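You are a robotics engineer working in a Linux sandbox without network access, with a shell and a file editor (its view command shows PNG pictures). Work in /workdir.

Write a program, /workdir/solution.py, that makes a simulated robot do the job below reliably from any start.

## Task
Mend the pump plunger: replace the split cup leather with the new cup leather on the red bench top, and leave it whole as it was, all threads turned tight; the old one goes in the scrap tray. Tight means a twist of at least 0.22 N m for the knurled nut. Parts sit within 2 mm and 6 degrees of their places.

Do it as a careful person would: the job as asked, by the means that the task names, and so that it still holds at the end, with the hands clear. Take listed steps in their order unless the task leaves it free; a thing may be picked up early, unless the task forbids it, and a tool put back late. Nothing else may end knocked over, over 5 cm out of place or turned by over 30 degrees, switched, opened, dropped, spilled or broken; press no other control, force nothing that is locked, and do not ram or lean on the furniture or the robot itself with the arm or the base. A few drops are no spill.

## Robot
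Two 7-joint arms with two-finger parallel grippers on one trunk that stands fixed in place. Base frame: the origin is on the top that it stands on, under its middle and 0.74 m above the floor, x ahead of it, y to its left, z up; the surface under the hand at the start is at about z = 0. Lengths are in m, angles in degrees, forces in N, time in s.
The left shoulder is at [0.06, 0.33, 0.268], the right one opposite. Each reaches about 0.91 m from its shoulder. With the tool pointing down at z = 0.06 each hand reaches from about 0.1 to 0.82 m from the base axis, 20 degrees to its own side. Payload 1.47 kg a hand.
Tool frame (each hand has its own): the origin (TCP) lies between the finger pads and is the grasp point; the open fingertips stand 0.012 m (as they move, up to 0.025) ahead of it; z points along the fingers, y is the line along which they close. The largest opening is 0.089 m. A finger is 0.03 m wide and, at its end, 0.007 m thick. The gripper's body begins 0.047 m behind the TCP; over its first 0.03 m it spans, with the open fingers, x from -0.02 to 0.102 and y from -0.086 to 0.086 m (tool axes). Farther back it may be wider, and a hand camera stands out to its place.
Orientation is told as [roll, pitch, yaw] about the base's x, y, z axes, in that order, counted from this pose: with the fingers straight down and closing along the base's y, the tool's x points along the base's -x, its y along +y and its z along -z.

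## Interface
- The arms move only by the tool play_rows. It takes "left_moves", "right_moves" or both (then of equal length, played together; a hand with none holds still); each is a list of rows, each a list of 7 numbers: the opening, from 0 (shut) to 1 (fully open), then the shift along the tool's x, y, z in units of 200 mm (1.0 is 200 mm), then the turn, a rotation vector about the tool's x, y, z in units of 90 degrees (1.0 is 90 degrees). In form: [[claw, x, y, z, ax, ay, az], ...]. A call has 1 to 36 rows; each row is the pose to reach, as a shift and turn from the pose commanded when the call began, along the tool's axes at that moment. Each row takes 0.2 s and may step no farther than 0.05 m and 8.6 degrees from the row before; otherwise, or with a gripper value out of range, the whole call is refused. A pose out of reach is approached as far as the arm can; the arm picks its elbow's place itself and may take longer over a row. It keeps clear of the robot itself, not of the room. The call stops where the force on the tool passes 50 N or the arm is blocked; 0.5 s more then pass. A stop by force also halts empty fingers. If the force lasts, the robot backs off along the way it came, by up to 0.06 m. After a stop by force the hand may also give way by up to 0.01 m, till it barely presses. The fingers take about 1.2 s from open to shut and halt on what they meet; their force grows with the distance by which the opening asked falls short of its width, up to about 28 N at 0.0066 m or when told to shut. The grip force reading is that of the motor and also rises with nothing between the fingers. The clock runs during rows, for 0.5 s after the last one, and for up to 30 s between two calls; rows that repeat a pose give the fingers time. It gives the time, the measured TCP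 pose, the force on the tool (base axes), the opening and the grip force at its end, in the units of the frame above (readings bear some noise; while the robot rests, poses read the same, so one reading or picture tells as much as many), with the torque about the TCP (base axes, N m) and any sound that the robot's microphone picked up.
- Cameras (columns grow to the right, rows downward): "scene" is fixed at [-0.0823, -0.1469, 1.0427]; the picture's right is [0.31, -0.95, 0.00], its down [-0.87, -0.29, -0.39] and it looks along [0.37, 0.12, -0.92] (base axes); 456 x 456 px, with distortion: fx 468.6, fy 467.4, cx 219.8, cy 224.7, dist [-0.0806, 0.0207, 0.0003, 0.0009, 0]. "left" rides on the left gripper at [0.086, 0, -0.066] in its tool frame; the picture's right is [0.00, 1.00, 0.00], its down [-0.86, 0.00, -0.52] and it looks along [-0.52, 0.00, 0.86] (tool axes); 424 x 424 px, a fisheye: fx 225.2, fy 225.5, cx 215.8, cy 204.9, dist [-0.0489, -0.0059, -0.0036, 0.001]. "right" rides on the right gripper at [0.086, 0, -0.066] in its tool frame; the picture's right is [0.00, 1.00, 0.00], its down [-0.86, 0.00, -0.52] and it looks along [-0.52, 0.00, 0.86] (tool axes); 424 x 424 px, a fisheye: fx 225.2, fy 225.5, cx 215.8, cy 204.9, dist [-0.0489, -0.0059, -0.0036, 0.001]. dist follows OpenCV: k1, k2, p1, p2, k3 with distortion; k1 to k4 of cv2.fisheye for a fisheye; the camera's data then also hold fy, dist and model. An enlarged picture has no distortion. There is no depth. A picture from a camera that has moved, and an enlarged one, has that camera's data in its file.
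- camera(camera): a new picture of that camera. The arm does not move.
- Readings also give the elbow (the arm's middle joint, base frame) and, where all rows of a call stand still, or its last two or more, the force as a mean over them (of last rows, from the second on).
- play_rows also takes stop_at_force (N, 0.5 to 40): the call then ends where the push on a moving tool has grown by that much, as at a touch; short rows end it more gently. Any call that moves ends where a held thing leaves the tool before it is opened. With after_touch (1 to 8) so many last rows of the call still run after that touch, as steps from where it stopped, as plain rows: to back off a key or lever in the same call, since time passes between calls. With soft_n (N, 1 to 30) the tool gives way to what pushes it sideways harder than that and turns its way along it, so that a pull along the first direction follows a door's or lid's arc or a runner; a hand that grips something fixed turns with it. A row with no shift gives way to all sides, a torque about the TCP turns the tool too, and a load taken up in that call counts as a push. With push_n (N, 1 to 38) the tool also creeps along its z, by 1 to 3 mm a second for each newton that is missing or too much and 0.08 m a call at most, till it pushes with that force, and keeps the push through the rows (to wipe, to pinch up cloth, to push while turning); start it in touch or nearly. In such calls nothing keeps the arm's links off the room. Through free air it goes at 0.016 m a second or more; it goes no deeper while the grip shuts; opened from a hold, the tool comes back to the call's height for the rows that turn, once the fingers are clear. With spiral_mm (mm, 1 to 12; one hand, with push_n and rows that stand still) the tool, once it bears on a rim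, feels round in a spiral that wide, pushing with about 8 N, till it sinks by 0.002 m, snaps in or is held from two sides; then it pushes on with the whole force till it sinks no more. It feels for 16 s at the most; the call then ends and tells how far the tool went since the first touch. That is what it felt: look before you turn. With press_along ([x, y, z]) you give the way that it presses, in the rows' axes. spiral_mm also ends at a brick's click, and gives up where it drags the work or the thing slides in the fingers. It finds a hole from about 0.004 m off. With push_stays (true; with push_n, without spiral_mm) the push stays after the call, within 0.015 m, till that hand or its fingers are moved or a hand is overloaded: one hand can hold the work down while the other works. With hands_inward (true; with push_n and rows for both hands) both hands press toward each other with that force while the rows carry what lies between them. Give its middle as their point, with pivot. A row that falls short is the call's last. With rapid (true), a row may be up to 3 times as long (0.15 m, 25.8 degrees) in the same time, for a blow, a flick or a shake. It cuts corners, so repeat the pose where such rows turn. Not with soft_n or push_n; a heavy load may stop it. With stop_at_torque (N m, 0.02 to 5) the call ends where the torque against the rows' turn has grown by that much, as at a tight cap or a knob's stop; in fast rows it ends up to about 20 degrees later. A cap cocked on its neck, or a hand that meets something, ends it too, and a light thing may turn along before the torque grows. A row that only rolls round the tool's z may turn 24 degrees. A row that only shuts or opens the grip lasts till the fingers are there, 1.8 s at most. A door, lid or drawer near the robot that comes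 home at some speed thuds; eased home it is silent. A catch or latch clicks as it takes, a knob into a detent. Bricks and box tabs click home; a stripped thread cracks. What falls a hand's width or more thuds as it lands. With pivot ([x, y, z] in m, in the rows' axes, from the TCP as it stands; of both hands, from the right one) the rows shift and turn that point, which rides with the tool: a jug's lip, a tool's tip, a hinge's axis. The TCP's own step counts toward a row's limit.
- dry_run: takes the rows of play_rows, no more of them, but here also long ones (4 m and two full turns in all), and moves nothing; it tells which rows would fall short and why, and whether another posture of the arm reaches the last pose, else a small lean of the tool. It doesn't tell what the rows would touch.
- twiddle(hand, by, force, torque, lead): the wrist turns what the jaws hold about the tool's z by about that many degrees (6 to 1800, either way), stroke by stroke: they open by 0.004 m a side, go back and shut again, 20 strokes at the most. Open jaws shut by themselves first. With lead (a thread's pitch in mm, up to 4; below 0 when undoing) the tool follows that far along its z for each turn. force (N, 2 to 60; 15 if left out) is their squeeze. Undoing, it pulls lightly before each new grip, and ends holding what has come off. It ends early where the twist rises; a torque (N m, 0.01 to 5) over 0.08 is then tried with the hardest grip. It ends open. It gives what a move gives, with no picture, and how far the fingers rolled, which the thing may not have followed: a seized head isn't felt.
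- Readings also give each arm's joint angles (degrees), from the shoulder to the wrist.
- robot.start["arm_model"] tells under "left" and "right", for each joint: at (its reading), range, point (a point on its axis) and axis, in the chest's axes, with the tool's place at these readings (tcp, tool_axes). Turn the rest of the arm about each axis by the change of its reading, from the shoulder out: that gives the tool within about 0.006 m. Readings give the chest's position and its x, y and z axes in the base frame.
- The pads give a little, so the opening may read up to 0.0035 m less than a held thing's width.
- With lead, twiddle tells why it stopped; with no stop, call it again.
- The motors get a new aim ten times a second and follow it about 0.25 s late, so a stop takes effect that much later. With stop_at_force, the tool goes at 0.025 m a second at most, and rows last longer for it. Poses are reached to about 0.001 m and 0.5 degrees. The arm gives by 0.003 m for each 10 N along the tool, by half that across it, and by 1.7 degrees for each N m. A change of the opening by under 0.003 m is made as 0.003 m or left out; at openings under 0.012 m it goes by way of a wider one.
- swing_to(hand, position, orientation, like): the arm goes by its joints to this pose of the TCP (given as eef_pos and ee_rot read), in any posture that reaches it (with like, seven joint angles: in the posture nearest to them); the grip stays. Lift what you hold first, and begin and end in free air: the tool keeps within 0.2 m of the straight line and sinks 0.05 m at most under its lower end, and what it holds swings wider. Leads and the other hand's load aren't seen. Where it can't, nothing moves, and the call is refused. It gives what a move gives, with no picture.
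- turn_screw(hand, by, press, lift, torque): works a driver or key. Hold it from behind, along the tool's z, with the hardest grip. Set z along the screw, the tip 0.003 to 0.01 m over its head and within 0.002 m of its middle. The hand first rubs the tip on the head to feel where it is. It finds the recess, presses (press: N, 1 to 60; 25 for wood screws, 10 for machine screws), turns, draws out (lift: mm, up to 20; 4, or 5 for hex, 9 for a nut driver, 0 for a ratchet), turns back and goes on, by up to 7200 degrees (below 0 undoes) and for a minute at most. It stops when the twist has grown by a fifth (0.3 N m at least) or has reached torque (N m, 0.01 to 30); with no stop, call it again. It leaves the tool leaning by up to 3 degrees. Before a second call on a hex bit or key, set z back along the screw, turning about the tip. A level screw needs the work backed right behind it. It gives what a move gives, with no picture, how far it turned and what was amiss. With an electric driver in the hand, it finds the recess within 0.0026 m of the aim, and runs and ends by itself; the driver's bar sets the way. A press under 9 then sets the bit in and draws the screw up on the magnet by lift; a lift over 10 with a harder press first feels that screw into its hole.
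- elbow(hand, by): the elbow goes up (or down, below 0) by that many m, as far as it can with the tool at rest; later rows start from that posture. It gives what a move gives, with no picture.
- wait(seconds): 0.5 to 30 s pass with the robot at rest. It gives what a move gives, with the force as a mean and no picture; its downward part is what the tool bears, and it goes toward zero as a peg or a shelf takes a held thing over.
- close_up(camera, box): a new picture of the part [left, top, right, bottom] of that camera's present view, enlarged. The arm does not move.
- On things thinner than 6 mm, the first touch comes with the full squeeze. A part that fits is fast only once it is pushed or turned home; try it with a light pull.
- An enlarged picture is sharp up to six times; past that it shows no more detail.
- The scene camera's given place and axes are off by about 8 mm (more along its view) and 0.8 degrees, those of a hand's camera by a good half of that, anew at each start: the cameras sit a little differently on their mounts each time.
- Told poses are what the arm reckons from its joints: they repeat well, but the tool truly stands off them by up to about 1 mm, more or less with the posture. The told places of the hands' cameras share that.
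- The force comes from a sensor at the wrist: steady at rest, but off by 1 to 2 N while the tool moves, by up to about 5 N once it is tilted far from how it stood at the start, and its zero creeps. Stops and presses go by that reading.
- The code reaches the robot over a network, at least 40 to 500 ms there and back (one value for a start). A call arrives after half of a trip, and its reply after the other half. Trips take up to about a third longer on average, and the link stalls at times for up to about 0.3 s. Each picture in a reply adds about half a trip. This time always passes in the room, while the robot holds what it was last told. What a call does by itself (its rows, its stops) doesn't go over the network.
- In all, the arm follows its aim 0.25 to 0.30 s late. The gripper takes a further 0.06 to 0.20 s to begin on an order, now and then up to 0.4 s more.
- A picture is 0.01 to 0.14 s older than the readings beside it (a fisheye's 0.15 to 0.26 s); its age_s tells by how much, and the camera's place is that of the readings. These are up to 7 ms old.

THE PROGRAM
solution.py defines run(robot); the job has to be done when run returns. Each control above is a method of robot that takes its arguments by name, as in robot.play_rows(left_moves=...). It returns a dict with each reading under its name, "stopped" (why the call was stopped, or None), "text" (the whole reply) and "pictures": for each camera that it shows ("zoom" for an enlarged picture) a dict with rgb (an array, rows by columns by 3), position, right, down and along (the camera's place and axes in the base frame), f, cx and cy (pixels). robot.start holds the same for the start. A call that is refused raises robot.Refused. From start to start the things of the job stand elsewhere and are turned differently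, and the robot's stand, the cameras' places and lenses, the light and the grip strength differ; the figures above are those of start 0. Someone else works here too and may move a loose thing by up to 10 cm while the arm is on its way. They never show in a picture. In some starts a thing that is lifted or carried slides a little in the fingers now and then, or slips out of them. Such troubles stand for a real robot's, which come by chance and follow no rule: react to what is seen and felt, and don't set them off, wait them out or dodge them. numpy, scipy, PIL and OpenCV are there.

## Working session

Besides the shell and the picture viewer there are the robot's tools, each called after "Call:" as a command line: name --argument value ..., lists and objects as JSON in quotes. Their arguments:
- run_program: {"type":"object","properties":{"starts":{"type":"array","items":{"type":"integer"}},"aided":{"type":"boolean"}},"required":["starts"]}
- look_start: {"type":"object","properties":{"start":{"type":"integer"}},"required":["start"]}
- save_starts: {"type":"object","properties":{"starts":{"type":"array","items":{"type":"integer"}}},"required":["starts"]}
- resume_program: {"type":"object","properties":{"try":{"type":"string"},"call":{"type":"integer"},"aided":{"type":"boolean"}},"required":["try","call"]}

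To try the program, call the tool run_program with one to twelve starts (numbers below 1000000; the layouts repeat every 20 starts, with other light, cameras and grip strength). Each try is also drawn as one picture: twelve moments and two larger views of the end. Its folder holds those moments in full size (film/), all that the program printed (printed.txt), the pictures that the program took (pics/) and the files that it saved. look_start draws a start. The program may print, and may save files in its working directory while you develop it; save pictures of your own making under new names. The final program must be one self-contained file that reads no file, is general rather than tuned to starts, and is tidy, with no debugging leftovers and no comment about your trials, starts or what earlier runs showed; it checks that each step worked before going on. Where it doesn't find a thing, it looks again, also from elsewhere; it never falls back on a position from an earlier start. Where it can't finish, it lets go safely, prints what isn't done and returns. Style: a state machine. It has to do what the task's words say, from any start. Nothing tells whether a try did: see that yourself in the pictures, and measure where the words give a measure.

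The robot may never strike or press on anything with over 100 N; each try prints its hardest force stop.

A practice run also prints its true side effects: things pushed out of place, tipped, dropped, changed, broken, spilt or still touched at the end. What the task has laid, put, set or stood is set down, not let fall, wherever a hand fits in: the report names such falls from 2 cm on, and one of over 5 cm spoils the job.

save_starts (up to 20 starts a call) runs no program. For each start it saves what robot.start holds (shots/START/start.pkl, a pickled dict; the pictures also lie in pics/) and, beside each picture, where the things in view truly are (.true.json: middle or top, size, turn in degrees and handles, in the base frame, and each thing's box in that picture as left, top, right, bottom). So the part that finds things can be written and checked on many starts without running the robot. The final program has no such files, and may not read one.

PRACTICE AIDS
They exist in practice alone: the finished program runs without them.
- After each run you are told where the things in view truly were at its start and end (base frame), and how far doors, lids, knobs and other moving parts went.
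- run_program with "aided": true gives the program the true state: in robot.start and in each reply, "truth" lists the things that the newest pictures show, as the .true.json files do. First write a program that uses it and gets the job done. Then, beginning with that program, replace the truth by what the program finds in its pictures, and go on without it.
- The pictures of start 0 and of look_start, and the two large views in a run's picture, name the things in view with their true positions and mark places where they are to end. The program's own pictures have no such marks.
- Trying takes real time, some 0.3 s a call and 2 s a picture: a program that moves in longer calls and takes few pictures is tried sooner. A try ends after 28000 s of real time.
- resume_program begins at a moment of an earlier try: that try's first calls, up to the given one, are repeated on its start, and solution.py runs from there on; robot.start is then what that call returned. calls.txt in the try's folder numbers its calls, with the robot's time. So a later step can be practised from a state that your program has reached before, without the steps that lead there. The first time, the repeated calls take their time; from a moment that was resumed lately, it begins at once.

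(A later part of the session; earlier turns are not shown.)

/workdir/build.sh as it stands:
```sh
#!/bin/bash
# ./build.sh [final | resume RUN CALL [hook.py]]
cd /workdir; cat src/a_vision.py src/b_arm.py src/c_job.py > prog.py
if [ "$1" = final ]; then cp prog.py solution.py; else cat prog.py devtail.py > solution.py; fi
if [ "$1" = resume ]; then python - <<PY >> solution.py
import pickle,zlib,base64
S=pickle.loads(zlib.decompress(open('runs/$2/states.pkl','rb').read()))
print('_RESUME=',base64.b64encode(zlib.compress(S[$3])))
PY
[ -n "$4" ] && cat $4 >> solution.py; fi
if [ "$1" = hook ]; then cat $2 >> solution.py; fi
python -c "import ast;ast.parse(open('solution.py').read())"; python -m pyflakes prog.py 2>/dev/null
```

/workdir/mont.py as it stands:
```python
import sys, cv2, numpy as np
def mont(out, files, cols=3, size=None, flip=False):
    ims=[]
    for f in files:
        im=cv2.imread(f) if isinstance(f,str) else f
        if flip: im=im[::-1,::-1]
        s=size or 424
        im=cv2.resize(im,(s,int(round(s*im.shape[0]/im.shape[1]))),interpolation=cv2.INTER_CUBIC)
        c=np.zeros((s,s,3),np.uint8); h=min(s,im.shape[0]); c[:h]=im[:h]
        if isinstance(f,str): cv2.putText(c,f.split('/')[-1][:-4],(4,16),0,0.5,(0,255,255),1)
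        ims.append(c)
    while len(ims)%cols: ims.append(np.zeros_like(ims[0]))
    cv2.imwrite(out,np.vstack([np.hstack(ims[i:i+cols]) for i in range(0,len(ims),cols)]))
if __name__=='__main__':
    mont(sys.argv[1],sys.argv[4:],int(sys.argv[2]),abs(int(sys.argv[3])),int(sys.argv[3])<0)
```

```bash
cd /workdir; ./build.sh; ls runs | tail -5; cat lg.sh; nproc; free -g | head -2
```

```text
022_start1031
023_start1031
024_start1044
024_start1047
024_start1049
#!/bin/bash
# lg.sh RUN FROM TO  (call numbers)
awk -v a=$2 -v b=$3 '{ if ($1 ~ /^[0-9]+$/) n=$1; if (n>=a && n<=b) print }' /workdir/runs/$1/log.txt | sed 's/ j\[[^]]*\]//; s/, /,/g; s/  */ /g' | cut -c1-${4:-190}
2
               total        used        free      shared  buff/cache   available
Mem:               3           0           3           0           0           3
```

Call:
run_program --starts '[1040,1043,1051,1057,1041,1042,1046,1052]' --aided true

```text
start 1040: the program ran to its end; ended at 596 s after 353 calls; force stops 0; side effects: none; picture: runs/025_start1040/film.png
truly, at the start (base frame, m): cup leather middle [0.078, 0.111, 0.008], turned 87.0 degrees; brass spacer middle [0.22, -0.05, 0.085], turned -90.0 degrees; cup leather middle [0.22, -0.05, 0.094], turned -90.0 degrees; iron follower middle [0.22, -0.05, 0.109], turned -90.0 degrees; fibre washer middle [0.22, -0.05, 0.119], turned -90.0 degrees; knurled nut middle [0.22, -0.05, 0.129], turned -90.0 degrees; split cup leather middle [0.22, -0.05, 0.064], turned -90.0 degrees; plunger scrap top [0.23, -0.25, 0.004], turned -90.0 degrees; plunger leaflet middle [0.501, 0.054, 0.133], turned -97.0 degrees; scrap tray middle [0.23, -0.25, 0.014], turned -90.0 degrees
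truly, at the end (base frame, m): cup leather middle [0.22, -0.05, 0.064], turned 109.0 degrees; brass spacer middle [0.22, -0.05, 0.085], turned -84.0 degrees; cup leather middle [0.22, -0.05, 0.094], turned -93.0 degrees; iron follower middle [0.22, -0.049, 0.109], turned -94.0 degrees; fibre washer middle [0.22, -0.049, 0.119], turned -95.0 degrees; knurled nut middle [0.22, -0.05, 0.129], turned -39.0 degrees; split cup leather middle [0.232, -0.249, 0.012], turned -145.0 degrees; plunger scrap top [0.23, -0.25, 0.004], turned -90.0 degrees; scrap tray middle [0.23, -0.25, 0.014], turned -90.0 degrees; plunger leaflet middle [0.501, 0.054, 0.133], turned -97.0 degrees
The brass spacer left the fingers.
The plunger is mended.

start 1043: the program ran to its end; ended at 551 s after 318 calls; force stops 0; side effects: none; picture: runs/025_start1043/film.png
truly, at the start (base frame, m): cup leather middle [0.193, 0.142, 0.008], turned -172.0 degrees; brass spacer middle [0.17, 0.0, 0.085], turned -90.0 degrees; cup leather middle [0.17, 0.0, 0.094], turned -90.0 degrees; iron follower middle [0.17, 0.0, 0.109], turned -90.0 degrees; fibre washer middle [0.17, 0.0, 0.119], turned -90.0 degrees; knurled nut middle [0.17, 0.0, 0.129], turned -90.0 degrees; split cup leather middle [0.17, 0.0, 0.064], turned -90.0 degrees; plunger scrap top [0.18, -0.2, 0.004], turned -90.0 degrees; plunger leaflet middle [0.49, 0.012, 0.133], turned -105.0 degrees; scrap tray middle [0.18, -0.2, 0.014], turned -90.0 degrees
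truly, at the end (base frame, m): cup leather middle [0.17, 0.0, 0.064], turned -149.0 degrees; brass spacer middle [0.17, 0.0, 0.085], turned -113.0 degrees; cup leather middle [0.17, 0.0, 0.094], turned -93.0 degrees; iron follower middle [0.17, 0.0, 0.109], turned -92.0 degrees; fibre washer middle [0.17, 0.0, 0.119], turned -64.0 degrees; knurled nut middle [0.17, 0.0, 0.129], turned 69.0 degrees; split cup leather middle [0.182, -0.201, 0.012], turned -76.0 degrees; plunger scrap top [0.18, -0.2, 0.004], turned -90.0 degrees; scrap tray middle [0.18, -0.2, 0.014], turned -90.0 degrees; plunger leaflet middle [0.49, 0.012, 0.133], turned -105.0 degrees
The plunger is mended.

start 1051: the program ran to its end; ended at 552 s after 333 calls; force stops 0; side effects: none; picture: runs/025_start1051/film.png
truly, at the start (base frame, m): cup leather middle [0.173, 0.289, 0.008], turned -62.0 degrees; brass spacer middle [0.22, 0.05, 0.085], turned -90.0 degrees; cup leather middle [0.22, 0.05, 0.094], turned -90.0 degrees; iron follower middle [0.22, 0.05, 0.109], turned -90.0 degrees; fibre washer middle [0.22, 0.05, 0.119], turned -90.0 degrees; knurled nut middle [0.22, 0.05, 0.129], turned -90.0 degrees; split cup leather middle [0.22, 0.05, 0.064], turned -90.0 degrees; plunger scrap top [0.23, -0.15, 0.004], turned -90.0 degrees; plunger leaflet middle [0.51, 0.078, 0.133], turned -104.0 degrees; scrap tray middle [0.23, -0.15, 0.014], turned -90.0 degrees
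truly, at the end (base frame, m): cup leather middle [0.22, 0.05, 0.064], turned -174.0 degrees; brass spacer middle [0.22, 0.05, 0.085], turned 28.0 degrees; cup leather middle [0.22, 0.05, 0.094], turned -93.0 degrees; iron follower middle [0.22, 0.05, 0.109], turned -94.0 degrees; fibre washer middle [0.22, 0.049, 0.119], turned -104.0 degrees; knurled nut middle [0.22, 0.05, 0.129], turned 65.0 degrees; split cup leather middle [0.228, -0.153, 0.012], turned -51.0 degrees; plunger scrap top [0.23, -0.15, 0.004], turned -90.0 degrees; scrap tray middle [0.23, -0.15, 0.014], turned -90.0 degrees; plunger leaflet middle [0.51, 0.078, 0.133], turned -104.0 degrees
The plunger is mended.

start 1057: the program ran to its end; ended at 601 s after 320 calls; force stops 0; side effects: none; picture: runs/025_start1057/film.png
truly, at the start (base frame, m): cup leather middle [0.312, -0.06, 0.008], turned -161.0 degrees; brass spacer middle [0.22, -0.05, 0.085], turned -90.0 degrees; cup leather middle [0.22, -0.05, 0.094], turned -90.0 degrees; iron follower middle [0.22, -0.05, 0.109], turned -90.0 degrees; fibre washer middle [0.22, -0.05, 0.119], turned -90.0 degrees; knurled nut middle [0.22, -0.05, 0.129], turned -90.0 degrees; split cup leather middle [0.22, -0.05, 0.064], turned -90.0 degrees; plunger scrap top [0.23, -0.25, 0.004], turned -90.0 degrees; plunger leaflet middle [0.516, 0.01, 0.133], turned -84.0 degrees; scrap tray middle [0.23, -0.25, 0.014], turned -90.0 degrees
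truly, at the end (base frame, m): cup leather middle [0.22, -0.05, 0.064], turned -99.0 degrees; cup leather middle [0.22, -0.05, 0.094], turned -92.0 degrees; iron follower middle [0.22, -0.049, 0.109], turned -83.0 degrees; fibre washer middle [0.22, -0.05, 0.119], turned -95.0 degrees; knurled nut middle [0.22, -0.05, 0.129], turned 50.0 degrees; split cup leather middle [0.229, -0.252, 0.012], turned -145.0 degrees; plunger scrap top [0.23, -0.25, 0.004], turned -90.0 degrees; scrap tray middle [0.23, -0.25, 0.014], turned -90.0 degrees; plunger leaflet middle [0.516, 0.01, 0.133], turned -84.0 degrees
The plunger is mended.

start 1041: the program ran to its end; ended at 631 s after 322 calls; force stops 0; side effects: none; picture: runs/025_start1041/film.png
truly, at the start (base frame, m): cup leather middle [0.357, 0.334, 0.008], turned -137.0 degrees; brass spacer middle [0.332, 0.163, 0.085], turned -135.0 degrees; cup leather middle [0.332, 0.163, 0.094], turned -135.0 degrees; iron follower middle [0.332, 0.163, 0.109], turned -135.0 degrees; fibre washer middle [0.332, 0.163, 0.119], turned -135.0 degrees; knurled nut middle [0.332, 0.163, 0.129], turned -135.0 degrees; split cup leather middle [0.332, 0.163, 0.064], turned -135.0 degrees; plunger scrap top [0.198, 0.014, 0.004], turned -135.0 degrees; plunger leaflet middle [0.57, 0.08, 0.133], turned -120.0 degrees; scrap tray middle [0.198, 0.014, 0.014], turned -135.0 degrees
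truly, at the end (base frame, m): cup leather middle [0.333, 0.163, 0.064], turned -160.0 degrees; brass spacer middle [0.333, 0.163, 0.085], turned -156.0 degrees; cup leather middle [0.333, 0.163, 0.094], turned -147.0 degrees; iron follower middle [0.332, 0.162, 0.109], turned -139.0 degrees; fibre washer middle [0.333, 0.163, 0.119], turned -151.0 degrees; knurled nut middle [0.332, 0.163, 0.129], turned 2.0 degrees; split cup leather middle [0.199, 0.012, 0.012], turned -149.0 degrees; plunger scrap top [0.198, 0.014, 0.004], turned -135.0 degrees; plunger leaflet middle [0.57, 0.08, 0.133], turned -120.0 degrees; scrap tray middle [0.198, 0.014, 0.014], turned -135.0 degrees
The plunger is mended.

start 1042: the program ran to its end; ended at 573 s after 305 calls; force stops 0; side effects: none; picture: runs/025_start1042/film.png
truly, at the start (base frame, m): cup leather middle [0.271, 0.262, 0.008], turned -90.0 degrees; brass spacer middle [0.403, 0.233, 0.085], turned -135.0 degrees; cup leather middle [0.403, 0.233, 0.094], turned -135.0 degrees; iron follower middle [0.403, 0.233, 0.109], turned -135.0 degrees; fibre washer middle [0.403, 0.233, 0.119], turned -135.0 degrees; knurled nut middle [0.403, 0.233, 0.129], turned -135.0 degrees; split cup leather middle [0.403, 0.233, 0.064], turned -135.0 degrees; plunger scrap top [0.269, 0.085, 0.004], turned -135.0 degrees; scrap tray middle [0.269, 0.085, 0.014], turned -135.0 degrees; plunger leaflet middle [0.575, 0.071, 0.133], turned -133.0 degrees
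truly, at the end (base frame, m): cup leather middle [0.403, 0.233, 0.064], turned -50.0 degrees; brass spacer middle [0.403, 0.233, 0.085], turned -138.0 degrees; cup leather middle [0.403, 0.233, 0.094], turned -139.0 degrees; iron follower middle [0.403, 0.233, 0.109], turned -69.0 degrees; fibre washer middle [0.403, 0.233, 0.119], turned -141.0 degrees; knurled nut middle [0.403, 0.233, 0.129], turned 18.0 degrees; split cup leather middle [0.262, 0.077, 0.012], turned -161.0 degrees; plunger scrap top [0.269, 0.085, 0.004], turned -135.0 degrees; plunger leaflet middle [0.575, 0.071, 0.133], turned -133.0 degrees; scrap tray middle [0.269, 0.085, 0.014], turned -135.0 degrees
The plunger is mended.

start 1046: the program ran to its end; ended at 653 s after 393 calls; force stops 0; side effects: none; picture: runs/025_start1046/film.png
truly, at the start (base frame, m): cup leather middle [0.221, 0.094, 0.008], turned -147.0 degrees; brass spacer middle [0.27, -0.1, 0.085], turned -90.0 degrees; cup leather middle [0.27, -0.1, 0.094], turned -90.0 degrees; iron follower middle [0.27, -0.1, 0.109], turned -90.0 degrees; fibre washer middle [0.27, -0.1, 0.119], turned -90.0 degrees; knurled nut middle [0.27, -0.1, 0.129], turned -90.0 degrees; split cup leather middle [0.27, -0.1, 0.064], turned -90.0 degrees; plunger scrap top [0.28, -0.3, 0.004], turned -90.0 degrees; plunger leaflet middle [0.522, 0.047, 0.133], turned -106.0 degrees; scrap tray middle [0.28, -0.3, 0.014], turned -90.0 degrees
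truly, at the end (base frame, m): cup leather middle [0.27, -0.1, 0.064], turned -169.0 degrees; brass spacer middle [0.27, -0.1, 0.085], turned 169.0 degrees; cup leather middle [0.27, -0.1, 0.094], turned -101.0 degrees; iron follower middle [0.27, -0.1, 0.109], turned -93.0 degrees; fibre washer middle [0.271, -0.1, 0.119], turned -95.0 degrees; knurled nut middle [0.27, -0.1, 0.129], turned -11.0 degrees; split cup leather middle [0.278, -0.3, 0.012], turned -140.0 degrees; plunger scrap top [0.28, -0.3, 0.004], turned -90.0 degrees; scrap tray middle [0.28, -0.3, 0.014], turned -90.0 degrees; plunger leaflet middle [0.522, 0.047, 0.133], turned -106.0 degrees
FETCH was hindered: a pose is out of reach
The iron follower left the fingers.
The iron follower left the fingers.
The plunger is mended.

start 1052: the program ran to its end; ended at 1692 s after 1060 calls; force stops 0; side effects: none; picture: runs/025_start1052/film.png
truly, at the start (base frame, m): cup leather middle [0.24, -0.012, 0.008], turned -149.0 degrees; brass spacer middle [0.32, -0.15, 0.085], turned -90.0 degrees; cup leather middle [0.32, -0.15, 0.094], turned -90.0 degrees; iron follower middle [0.32, -0.15, 0.109], turned -90.0 degrees; fibre washer middle [0.32, -0.15, 0.119], turned -90.0 degrees; knurled nut middle [0.32, -0.15, 0.129], turned -90.0 degrees; split cup leather middle [0.32, -0.15, 0.064], turned -90.0 degrees; plunger scrap top [0.33, -0.35, 0.004], turned -90.0 degrees; plunger leaflet middle [0.597, -0.185, 0.133], turned -73.0 degrees
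truly, at the end (base frame, m): cup leather middle [0.32, -0.15, 0.064], turned -178.0 degrees; brass spacer middle [0.32, -0.15, 0.085], turned -93.0 degrees; cup leather middle [0.32, -0.15, 0.094], turned -110.0 degrees; iron follower middle [0.32, -0.15, 0.109], turned -95.0 degrees; fibre washer middle [0.32, -0.15, 0.119], turned -98.0 degrees; knurled nut middle [0.32, -0.15, 0.129], turned 4.0 degrees; split cup leather middle [0.335, -0.342, 0.012], turned -127.0 degrees; plunger scrap top [0.33, -0.35, 0.004], turned -90.0 degrees; plunger leaflet middle [0.597, -0.185, 0.133], turned -73.0 degrees; scrap tray middle [0.33, -0.35, 0.014], turned -90.0 degrees
The cup leather left the fingers.
The plunger is mended.
```

```bash
cd /workdir; grep -E '^[A-Z_]+ ' runs/025_start1052/log.txt | tr '\n' ';' | cut -c1-3000; echo; echo; grep -E '^[A-Z_]+ ' runs/025_start1046/log.txt | tr '\n' ';' | cut -c1-3000; echo; grep END runs/025_*/log.txt; grep CAL runs/025_*/log.txt | grep -v CALIB
```

```text
SURVEY  @ 0;CALIBRATE  @ 9;DECIDE  @ 57;UNSCREW knurled nut @ 57;PARK knurled nut @ 107;DECIDE knurled nut @ 113;LIFT_OFF fibre washer @ 113;PARK fibre washer @ 118;DECIDE fibre washer @ 123;LIFT_OFF iron follower @ 123;PARK iron follower @ 128;DECIDE iron follower @ 133;LIFT_OFF cup leather @ 133;PARK cup leather @ 138;DECIDE cup leather @ 143;LIFT_OFF brass spacer @ 143;PARK brass spacer @ 148;DECIDE brass spacer @ 154;LIFT_OFF split cup leather @ 154;SCRAP split cup leather @ 159;DECIDE split cup leather @ 169;FETCH cup leather @ 169;FIT cup leather @ 176;SEARCH cup leather @ 178;DECIDE cup leather @ 185;FETCH cup leather @ 185;FIT cup leather @ 193;DECIDE cup leather @ 201;FETCH brass spacer @ 201;FIT brass spacer @ 210;DECIDE brass spacer @ 218;FETCH cup leather @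 218;FIT cup leather @ 226;SEARCH cup leather @ 233;FETCH cup leather @ 418;FETCH cup leather @ 425;SEARCH cup leather @ 431;FETCH cup leather @ 466;SEARCH cup leather @ 470;FETCH cup leather @ 605;SEARCH cup leather @ 612;FETCH cup leather @ 629;SEARCH cup leather @ 633;FETCH cup leather @ 806;FETCH cup leather @ 813;SEARCH cup leather @ 816;FETCH cup leather @ 903;SEARCH cup leather @ 907;LIFT_OFF cup leather @ 911;PARK cup leather @ 916;DECIDE cup leather @ 921;FETCH cup leather @ 921;FIT cup leather @ 929;DECIDE cup leather @ 936;FETCH iron follower @ 936;FIT iron follower @ 944;DECIDE iron follower @ 951;FETCH fibre washer @ 951;FIT fibre washer @ 959;DECIDE fibre washer @ 966;FETCH knurled nut @ 966;SEARCH knurled nut @ 973;DECIDE knurled nut @ 980;FETCH knurled nut @ 980;FIT knurled nut @ 988;START_THREAD knurled nut @ 990;TIGHTEN knurled nut @ 995;INSPECT knurled nut @ 1057;END real 4421;


SURVEY  @ 0;CALIBRATE  @ 9;DECIDE  @ 59;UNSCREW knurled nut @ 59;PARK knurled nut @ 109;DECIDE knurled nut @ 114;LIFT_OFF fibre washer @ 114;PARK fibre washer @ 119;DECIDE fibre washer @ 124;LIFT_OFF iron follower @ 124;PARK iron follower @ 129;DECIDE iron follower @ 134;LIFT_OFF cup leather @ 134;PARK cup leather @ 139;DECIDE cup leather @ 144;LIFT_OFF brass spacer @ 144;PARK brass spacer @ 149;DECIDE brass spacer @ 154;LIFT_OFF split cup leather @ 154;SCRAP split cup leather @ 160;DECIDE split cup leather @ 169;FETCH cup leather @ 169;FIT cup leather @ 176;DECIDE cup leather @ 189;FETCH brass spacer @ 189;RECOVER brass spacer @ 195;SEARCH brass spacer @ 196;DECIDE brass spacer @ 201;FETCH brass spacer @ 201;FIT brass spacer @ 209;DECIDE brass spacer @ 217;FETCH cup leather @ 217;FIT cup leather @ 226;DECIDE cup leather @ 245;FETCH iron follower @ 245;SEARCH iron follower @ 253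;DECIDE iron follower @ 260;FETCH iron follower @ 260;FIT iron follower @ 268;SEARCH iron follower @ 270;DECIDE iron follower @ 277;FETCH iron follower @ 277;FIT iron follower @ 285;DECIDE iron follower @ 292;FETCH fibre washer @ 292;FIT fibre washer @ 300;DECIDE fibre washer @ 307;FETCH knurled nut @ 307;FIT knurled nut @ 315;START_THREAD knurled nut @ 318;TIGHTEN knurled nut @ 323;INSPECT knurled nut @ 390;END real 2090;

runs/025_start1040/log.txt:END real 1869
runs/025_start1041/log.txt:END real 1866
runs/025_start1042/log.txt:END real 1770
runs/025_start1043/log.txt:END real 1676
runs/025_start1046/log.txt:END real 2090
runs/025_start1051/log.txt:END real 1716
runs/025_start1052/log.txt:END real 4421
runs/025_start1057/log.txt:END real 1758
runs/025_start1040/log.txt:    CAL [-3.52  4.77  6.26  0.07 -0.17  0.08] [219.96 -50.23] 0.45
runs/025_start1040/log.txt:    CAL [ 3.97 -1.06 -4.73  0.11  0.6  -0.11] [219.8  -50.25] 0.39
runs/025_start1041/log.txt:    CAL [ 3.97  0.98 -5.81  0.59  0.25 -0.22] [332.18 162.91] 0.37
runs/025_start1041/log.txt:    CAL [ 1.15  2.82 -7.26 -0.14 -0.75  0.17] [332.61 162.6 ] 0.39
runs/025_start1042/log.txt:    CAL [-5.94  1.88  3.05 -0.27 -0.45  0.41] [403.03 233.24] 0.44
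runs/025_start1043/log.txt:    CAL [-3.26  1.09  4.87 -0.05  0.46  0.05] [170.02  -0.25] 0.5
runs/025_start1043/log.txt:    CAL [ 1.19 -5.04  5.16  0.32 -0.29 -0.09] [169.99   0.34] 0.41
runs/025_start1046/log.txt:    CAL [-1.01 -2.06 -5.14 -0.63  0.11  0.27] [269.19 -99.67] 0.36
runs/025_start1046/log.txt:    CAL [ 0.5  -0.79 -1.08 -0.15 -0.28  0.69] [269.6  -99.83] 0.29
runs/025_start1051/log.txt:    CAL [-1.13 -3.57 -1.71 -0.56 -0.3   0.15] [220.13  50.15] 0.38
runs/025_start1051/log.txt:    CAL [-6.89 -1.35  8.61 -0.11 -0.38  0.6 ] [219.78  49.5 ] 0.33
runs/025_start1052/log.txt:    CAL [ 1.36 -4.1   1.11 -0.29 -0.08 -1.02] [ 320.63 -150.58] 0.45
runs/025_start1052/log.txt:    CAL [ 9.36 -4.64 -8.27  0.1  -0.06  0.33] [ 319.95 -150.1 ] 0.48
runs/025_start1057/log.txt:    CAL [-5.11 -1.57  1.2  -0.28 -0.08  0.26] [219.56 -49.42] 0.49
runs/025_start1057/log.txt:    CAL [ 2.06 -1.23  0.4  -0.25  0.34  0.3 ] [219.7  -49.73] 0.38
```

```bash
cd /workdir; ./lg.sh 025_start1052 226 250 230; echo ....; ./lg.sh 025_start1052 900 912 230;  echo ....; ./lg.sh 025_start1052 966 981 230
```

```text
 226 [428.5] r p[0.4407,-0.2703,0.0444] r[-0.1,0.1,138.9] F[0.8,0.0,0.4] Mz0.0 g0.0541 T[0.441,-0.271,0.028] y-155 t0 [15] E r0.3 t-0.2 z-0.0
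FIT cup leather @ 226
 227 close_up
 FIT held cup leather [440.8,-270.4,27.8] t 0 az -37 exp [440.7,-270.3,28.0] m 0.86
 228 [433.4] r p[0.3197,-0.1495,0.1716] r[0.1,-0.2,-145.5] F[0.6,-0.2,0.5] Mz0.0 g0.0531 T[0.32,-0.149,0.155] y-86 t0 E r0.3 t0.6 z-0.0
 229 [441.6] r p[0.3202,-0.1503,0.1107] r[0.1,-0.1,-145.5] F[0.3,-0.3,1.2] Mz0.0 g0.0531 T[0.321,-0.15,0.094] y-86 t0 [4] STOP 36 E r0.2 t-0.3 z0.0
 230 [443.1] r p[0.3203,-0.1503,0.1106] r[0.1,-0.1,-145.5] F[0.4,-0.3,0.6] Mz-0.01 g0.0703 T[0.321,-0.15,0.094] y-86 t0 
 231 [444.3] r p[0.3195,-0.1503,0.1696] r[0.1,0.0,-145.6] F[0.6,0.1,0.7] Mz0.0 g0.0703 T[0.321,-0.15,0.094] y-86 t0 E r-0.3 t0.1 z-0.4
 232 [445.7] r p[0.3195,-0.1502,0.1694] r[0.1,-0.1,-145.5] F[0.6,0.0,0.6] Mz0.0 g0.0703 T[0.321,-0.15,0.094] y-86 t0 E r-0.4 t0.2 z-0.6
 233 close_up
 FIT level cup leather [320.3,-149.8,94.1] t 0 az 45 exp [319.9,-150.1,94.0] m 0.48
SEARCH cup leather @ 233
 234 [448.3] r p[0.3202,-0.15,0.2009] r[0.1,-0.1,-145.5] F[0.9,0.0,0.6] Mz0.0 g0.0703 T[0.321,-0.15,0.094] y-86 t0 [20] E r0.3 t-0.1 z0.9
 235 [449.7] r p[0.3199,-0.1503,0.1997] r[0.1,-0.1,-145.5] F[0.8,0.0,0.4] Mz0.0 g0.0884 T[0.321,-0.15,0.094] y-86 t0 
 236 [450.7] r p[0.3199,-0.1502,0.1997] r[0.1,-0.1,-145.5] F[0.7,0.0,0.5] Mz-0.01 g0.0884 T[0.321,-0.15,0.094] y-86 t0 E r-0.1 t-0.1 z-0.3
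 237 close_up
 FIT level cup leather [320.2,-150.2,94.5] t 0 az 41 exp [319.9,-150.1,94.0] m 0.49
 238 dry every row is in reach
 239 [453.4] r p[0.386,-0.1045,0.1997] r[0.1,-0.1,-145.5] F[0.2,-0.3,0.6] Mz-0.01 g0.0884 T[0.321,-0.15,0.094] y-86 t0 E r0.3 t-0.1 z-0.3
 240 camera
 241 close_up
 FIT level cup leather [345.6,-88.7,8.0] t 0 az -122 exp [354.0,-94.0,8.0] m 0.09
 FIT level cup leather [347.3,-97.9,8.0] t 180 az 25 exp [354.0,-94.0,8.0] m 0.22
 242 close_up
 FIT level cup leather [294.1,-88.0,8.0] t 0 az -7 exp [304.0,-88.0,8.0] m 0.11
 FIT level cup leather [304.3,-100.2,8.0] t 180 az -2 exp [304.0,-88.0,8.0] m 0.08
 243 close_up
 FIT level cup leather [582.0,-440.5,8.0] t 0 az -174 exp [572.0,-452.0,8.0] m 0.08
 FIT level cup leather [573.0,-451.6,8.0] t 180 az 170 exp [572.0,-452.0,8.0] m 0.07
 244 close_up
 FIT loose cup leather [368.9,-97.3,33.7] t 102 az 2 exp [358.0,-101.7,7.9] m 0.47
 245 close_up
 246 close_up
 FIT loose cup leather [586.9,-398.6,-27.8] t 92 az 57 exp [592.8,-410.9,-38.0] m 0.58
 FIT loose cup leather [587.5,-415.4,-33.5] t 102 az -116 exp [589.3,-416.2,-33.2] m 0.54
 FIT loose cup leather [574.7,-400.5,-15.3] t 87 az -134 exp [578.6,-412.4,-23.7] m 0.55
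 FIT loose cup leather [584.6,-416.0,-39.4] t 108 az -144 exp [583.8,-412.3,-40.2] m 0.43
 FIT loose cup leather [599.8,-396.3,-39.6] t 120 az 21 exp [602.1,-403.2,-42.9] m 0.6
 247 close_up
 FIT loose cup leather [317.4,-152.5,54.1] t 166 az 34 exp [309.7,-159.5,40.6] m 0.52
 FIT loose cup leather [364.6,-141.3,21.0] t 102 az 1 exp [361.2,-148.0,9.4] m 0.6
 FIT loose cup leather [354.9,-152.2,-12.3] t 127 az -4 exp [354.8,-150.6,-7.7] m 0.49
 FIT loose cup leather [364.5,-195.1,23.1] t 89 az 8 exp [366.9,-191.8,28.5] m 0.45
 FIT loose cup leather [365.0,-134.9,30.8] t 61 az 176 exp [356.5,-143.0,9.4] m 0.53
 248 close_up
 FIT loose cup leather [318.6,-151.3,56.6] t 166 az 39 exp [317.9,-151.4,57.0] m 0.56
 FIT loose cup leather [316.7,-153.3,102.5] t 54 az 36 exp [311.4,-157.2,95.9] m 0.41
 FIT loose cup leather [324.5,-147.1,115.4] t 73 az 36 exp [327.4,-145.3,119.8] m 0.48
 FIT loose cup leather [388.4,-151.4,91.5] t 101 az 10 exp [384.5,-159.0,80.2] m 0.52
 FIT loose cup leather [315.7,-154.3,100.0] t 83 az 36 exp [312.4,-157.6,95.3] m 0.45
 FIT loose cup leather [377.5,-172.8,57.4] t 103 az 3 exp [373.2,-182.1,44.6] m 0.49
 249 dry every row is in reach
 250 [469.7] r p[0.3497,-0.104,0.2003] r[0.0,0.3,-68.1] F[0.4,0.1,0.8] Mz0.01 g0.0884 T[0.321,-0.15,0.094] y-86 t0 E r0.1 t0.1 z0.3
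....
 900 close_up
 901 close_up
 902 close_up
 FIT loose cup leather [321.1,-150.3,93.8] t 1 az -143 exp [321.2,-150.2,95.0] m 0.52
 903 close_up
FETCH cup leather @ 903
 904 [1392.1] r p[0.3522,-0.0521,0.2002] r[0.2,0.2,-62.0] F[1.4,0.3,0.5] Mz0.0 g0.0647 T[0.321,-0.15,0.094] y-86 t0 
 905 dry every row is in reach
 906 [1395.6] r p[0.321,-0.15,0.1528] r[-0.1,0.0,-115.4] F[1.4,0.2,0.6] Mz0.02 g0.0647 T[0.321,-0.15,0.094] y-86 t0 E r0.1 t0.3 z0.2
 907 close_up
 FIT loose cup leather [320.5,-150.0,93.8] t 0 az 84 exp [321.1,-150.3,93.8] m 0.48
SEARCH cup leather @ 907
 908 [1400.0] r p[0.3209,-0.1502,0.2003] r[-0.1,0.1,-115.5] F[1.1,0.0,0.4] Mz0.0 g0.0647 T[0.321,-0.15,0.094] y-86 t0 [20] E r-0.1 t0.2 z0.3
 909 [1401.6] r p[0.3209,-0.1502,0.2004] r[-0.1,0.1,-115.5] F[1.1,0.2,0.5] Mz0.0 g0.0888 T[0.321,-0.15,0.094] y-86 t0 
 910 [1403.0] r p[0.3201,-0.15,0.2] r[-0.1,0.1,-115.4] F[1.1,0.0,0.8] Mz0.0 g0.0888 T[0.321,-0.15,0.094] y-86 t0 E r0.2 t-0.0 z0.0
 911 close_up
 FIT level cup leather [320.6,-150.1,94.1] t 0 az 73 exp [319.9,-150.1,94.0] m 0.53
LIFT_OFF cup leather @ 911
 912 [1404.9] r p[0.3202,-0.15,0.2] r[-0.1,0.1,-115.5] F[1.2,0.2,0.7] Mz0.0 g0.0696 T[0.321,-0.15,0.094] y-86 t0 
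....
 966 close_up
 FIT level fibre washer [320.2,-149.5,119.5] t 0 az 66 exp [319.9,-150.1,119.0] m 0.66
DECIDE fibre washer @ 966
FETCH knurled nut @ 966
 967 [1511.2] r p[0.32,-0.1501,0.1699] r[-0.1,-0.1,-145.4] F[1.6,-0.2,0.5] Mz0.0 g0.0508 T[0.422,-0.169,0.008] y-43 t0 
 968 dry every row is in reach
 969 [1515.9] r p[0.4198,-0.1699,0.0712] r[0.0,-0.2,134.0] F[1.6,-0.1,0.7] Mz0.0 g0.0508 T[0.422,-0.169,0.008] y-43 t0 E r-0.1 t0.2 z-0.2
 970 close_up
 FIT level knurled nut [421.2,-169.3,8.2] t 0 az -40 exp [419.9,-170.1,8.0] m 0.89
 FIT level knurled nut [419.8,-167.9,8.1] t 180 az 136 exp [419.9,-170.1,8.0] m 0.35
 971 [1517.5] r p[0.4217,-0.1691,0.0612] r[0.0,-0.2,134.0] F[1.2,0.4,0.7] Mz-0.01 g0.0508 T[0.424,-0.206,0.009] y-43 t1 E r0.5 t-0.0 z-0.2
 972 [1519.8] r p[0.4215,-0.169,0.0262] r[0.1,-0.2,134.0] F[1.2,-0.1,0.6] Mz0.0 g0.0508 T[0.426,-0.239,0.008] y-36 t0 [6] E r0.4 t0.2 z-0.2
 973 [1521.6] r p[0.4215,-0.1689,0.0263] r[0.0,-0.2,134.0] F[1.2,-0.2,0.7] Mz0.01 g0.0 T[0.426,-0.239,0.008] y-36 t0 
SEARCH knurled nut @ 973
 974 [1523.5] r p[0.4215,-0.1689,0.0263] r[0.0,-0.2,134.0] F[1.3,-0.1,0.7] Mz0.0 g0.0508 T[0.426,-0.239,0.008] y-36 t0 
 975 [1531.2] r p[0.4211,-0.1696,0.2003] r[0.0,-0.2,133.9] F[1.3,0.1,0.7] Mz0.0 g0.0508 T[0.426,-0.239,0.008] y-36 t0 [20] E r-0.2 t-0.2 z0.3
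 976 [1533.0] r p[0.4211,-0.1695,0.2002] r[0.0,-0.2,134.0] F[1.2,0.1,0.5] Mz0.0 g0.0888 T[0.426,-0.239,0.008] y-36 t0 
 977 dry every row is in reach
 978 [1536.3] r p[0.4943,-0.1369,0.2002] r[0.1,-0.2,-156.4] F[1.2,-0.2,0.8] Mz0.0 g0.0888 T[0.426,-0.239,0.008] y-36 t0 E r-0.1 t-0.1 z0.2
 979 camera
 980 close_up
 FIT level knurled nut [426.0,-239.6,8.1] t 0 az 44 exp [426.0,-238.0,8.0] m 0.89
 FIT level knurled nut [426.7,-241.1,8.0] t 180 az -29 exp [426.0,-238.0,8.0] m 0.4
DECIDE knurled nut @ 980
FETCH knurled nut @ 980
 981 [1539.2] r p[0.4942,-0.137,0.2002] r[0.1,-0.2,-155.9] F[1.4,0.0,0.9] Mz0.01 g0.0508 T[0.426,-0.239,0.008] y-36 t0 
```

```bash
cd /workdir; for r in runs/025_*; do echo $r; awk '/^[A-Z_]+ /{st=$1} /FIT level/{ if (st=="FIT"||st=="INSPECT"||st=="SCRAP") print "  ",st,$0}' $r/log.txt | sed 's/ t 0 az [-0-9]*//; s/FIT level//; s/  */ /g' | cut -c1-120; done
```

```text
runs/025_start1040
 SCRAP split cup leather [231.7, -248.6, 12.0] exp [232.0, -249.0, 12.0] m 0.84
 FIT cup leather [220.2, -50.4, 64.2] exp [219.8, -50.2, 64.0] m 0.53
 FIT brass spacer [219.6, -50.4, 84.8] exp [219.8, -50.2, 85.0] m 0.61
 FIT cup leather [219.9, -49.7, 93.8] exp [219.8, -50.2, 94.0] m 0.55
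 FIT iron follower [220.0, -49.6, 109.7] exp [219.8, -50.2, 109.5] m 0.79
 FIT fibre washer [220.5, -49.4, 119.4] exp [219.8, -50.2, 119.0] m 0.67
 INSPECT knurled nut [219.7, -50.0, 129.2] exp [219.8, -50.2, 129.0] m 0.65
runs/025_start1041
 SCRAP split cup leather [199.5, 12.1, 12.2] exp [199.0, 12.0, 12.0] m 0.79
 FIT cup leather [333.2, 162.6, 64.5] exp [332.6, 162.6, 64.0] m 0.54
 FIT brass spacer [332.9, 162.8, 84.0] exp [332.6, 162.6, 85.0] m 0.62
 FIT cup leather [333.3, 162.6, 94.2] exp [332.6, 162.6, 94.0] m 0.55
 FIT iron follower [332.7, 162.1, 109.5] exp [332.6, 162.6, 109.5] m 0.77
 FIT fibre washer [333.3, 162.6, 119.1] exp [332.6, 162.6, 119.0] m 0.68
 INSPECT knurled nut [332.8, 162.4, 129.0] exp [332.6, 162.6, 129.0] m 0.69
runs/025_start1042
 SCRAP split cup leather [262.1, 77.6, 12.1] exp [262.0, 78.0, 12.0] m 0.88
 FIT cup leather [403.1, 233.1, 63.9] exp [403.0, 233.2, 64.0] m 0.51
 FIT brass spacer [402.2, 233.0, 83.9] exp [403.0, 233.2, 85.0] m 0.62
 FIT cup leather [403.2, 233.0, 93.0] exp [403.0, 233.2, 94.0] m 0.51
 FIT iron follower [403.3, 232.6, 109.5] exp [403.0, 233.2, 109.5] m 0.8
 FIT fibre washer [403.2, 232.8, 118.9] exp [403.0, 233.2, 119.0] m 0.69
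 INSPECT knurled nut [403.2, 233.3, 129.2] exp [403.0, 233.2, 129.0] m 0.72
runs/025_start1043
 SCRAP split cup leather [182.5, -200.4, 12.1] exp [178.0, -201.0, 12.0] m 0.73
 FIT cup leather [170.0, 0.5, 64.4] exp [170.0, 0.3, 64.0] m 0.51
 FIT brass spacer [169.3, 0.7, 84.1] exp [170.0, 0.3, 85.0] m 0.6
 FIT cup leather [169.8, -0.1, 94.1] exp [170.0, 0.3, 94.0] m 0.51
 FIT iron follower [170.1, 0.2, 109.7] exp [170.0, 0.3, 109.5] m 0.8
 FIT fibre washer [169.8, 0.2, 119.0] exp [170.0, 0.3, 119.0] m 0.66
 INSPECT knurled nut [170.1, 0.2, 129.2] exp [170.0, 0.3, 129.0] m 0.72
runs/025_start1046
 SCRAP split cup leather [277.2, -299.8, 12.1] exp [277.0, -300.0, 12.0] m 0.83
 FIT cup leather [269.8, -99.6, 63.9] exp [269.6, -99.8, 64.0] m 0.56
 FIT brass spacer [270.2, -99.2, 86.4] exp [269.6, -99.8, 85.0] m 0.62
 FIT cup leather [269.5, -100.2, 93.8] exp [269.6, -99.8, 94.0] m 0.52
 FIT iron follower [269.7, -99.4, 109.5] exp [269.6, -99.8, 109.5] m 0.8
 FIT fibre washer [270.1, -99.4, 118.8] exp [269.6, -99.8, 119.0] m 0.7
 INSPECT knurled nut [269.9, -100.0, 129.0] exp [269.6, -99.8, 129.0] m 0.72
runs/025_start1051
 SCRAP split cup leather [226.4, -153.8, 12.2] exp [226.0, -153.0, 12.0] m 0.76
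 FIT cup leather [220.2, 49.1, 64.4] exp [219.8, 49.5, 64.0] m 0.52
 FIT brass spacer [219.9, 49.5, 84.8] exp [219.8, 49.5, 85.0] m 0.62
 FIT cup leather [219.6, 49.3, 94.4] exp [219.8, 49.5, 94.0] m 0.5
 FIT iron follower [220.1, 49.5, 109.8] exp [219.8, 49.5, 109.5] m 0.76
 FIT fibre washer [219.9, 49.0, 119.0] exp [219.8, 49.5, 119.0] m 0.67
 INSPECT knurled nut [219.8, 49.5, 129.1] exp [219.8, 49.5, 129.0] m 0.74
runs/025_start1052
 SCRAP split cup leather [333.8, -342.4, 12.1] exp [334.0, -342.0, 12.0] m 0.74
 FIT cup leather [319.8, -149.9, 64.3] exp [319.9, -150.1, 64.0] m 0.54
 FIT brass spacer [319.3, -150.5, 84.0] exp [319.9, -150.1, 85.0] m 0.53
 FIT cup leather [320.3, -149.8, 94.1] exp [319.9, -150.1, 94.0] m 0.48
 FIT cup leather [320.2, -149.7, 93.9] exp [319.9, -150.1, 94.0] m 0.51
 FIT iron follower [319.5, -149.8, 109.4] exp [319.9, -150.1, 109.5] m 0.78
 FIT fibre washer [320.2, -149.5, 119.5] exp [319.9, -150.1, 119.0] m 0.66
 INSPECT knurled nut [320.2, -149.7, 129.3] exp [319.9, -150.1, 129.0] m 0.69
runs/025_start1057
 SCRAP split cup leather [228.8, -251.8, 12.2] exp [229.0, -252.0, 12.0] m 0.69
 FIT cup leather [220.0, -49.2, 64.6] exp [219.7, -49.7, 64.0] m 0.53
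 FIT brass spacer [220.2, -49.0, 86.8] exp [219.7, -49.7, 85.0] m 0.55
 FIT cup leather [220.7, -49.1, 94.4] exp [219.7, -49.7, 94.0] m 0.53
 FIT iron follower [220.0, -49.1, 109.6] exp [219.7, -49.7, 109.5] m 0.75
 FIT fibre washer [219.6, -49.5, 119.5] exp [219.7, -49.7, 119.0] m 0.66
 INSPECT knurled nut [219.5, -49.3, 129.3] exp [219.7, -49.7, 129.0] m 0.59
```

```bash
cd /workdir; cat rp.py; python rp.py 025_start1052 201 218 233 951 966 1060
```

```text
"""offline replay helpers"""
import pickle, numpy as np, sys, cv2
exec(open('/workdir/src/a_vision.py').read())
exec(open('/workdir/src/b_arm.py').read())
from mont import mont
np.set_printoptions(precision=2,suppress=True,linewidth=200)
KINDS={k.name:k for k in (NUT,WASHER,FOLLOWER,LEATHER,SPACER,SPLIT)}
def load(run):
    return pickle.load(open(f'/workdir/runs/{run}/log.pkl','rb'))
def view_of(log,fit):
    n,fn,kind,pose,match,pos,axes,tool,tcp=fit[:9]
    if len(fit)>10: n=fit[10]
    pics=log[n-1][2]['pictures']; pic=pics.get('zoom') or list(pics.values())[0]
    v=View(pic,tcp,tool,np.zeros(6),fit[9] if len(fit)>9 else np.zeros(2)); v.position,v.axes=pos,axes
    return v
def draw(v,kind,lie,txt='',col=(0,255,0)):
    im=cv2.resize(v.picture['rgb'][:,:,::-1],None,fx=2,fy=2,interpolation=cv2.INTER_CUBIC)
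    if im.mean()<70: im=np.clip(im*(90/im.mean()),0,255).astype(np.uint8)
    if lie is not None:
      for u in outline(v,kind.edges(v,lie),lie.numbers)[0]: cv2.circle(im,(int((u[0]+.5)*8-2),int((u[1]+.5)*8-2)),6,col,-1,cv2.LINE_AA,2)
    im=im[::-1,::-1].copy(); cv2.putText(im,txt,(5,40),0,1.1,(0,255,255),2); return im
if __name__=='__main__':
    start,log,fits=load(sys.argv[1]); ns=[int(a) for a in sys.argv[2:]]
    best={}
    for f in fits:
        n=f[10] if len(f)>10 else f[0]
        if (not ns or n in ns) and (n not in best or f[4]>best[n][4]): best[n]=f
    ims=[draw(view_of(log,f),KINDS[f[2]],Lie.of(f[3]),f'{n} {f[2][:8]} {f[4]:.2f}') for n,f in best.items()]
    mont('tmp/a.png',ims,min(4,len(ims)),420 if len(ims)>2 else 600)
```

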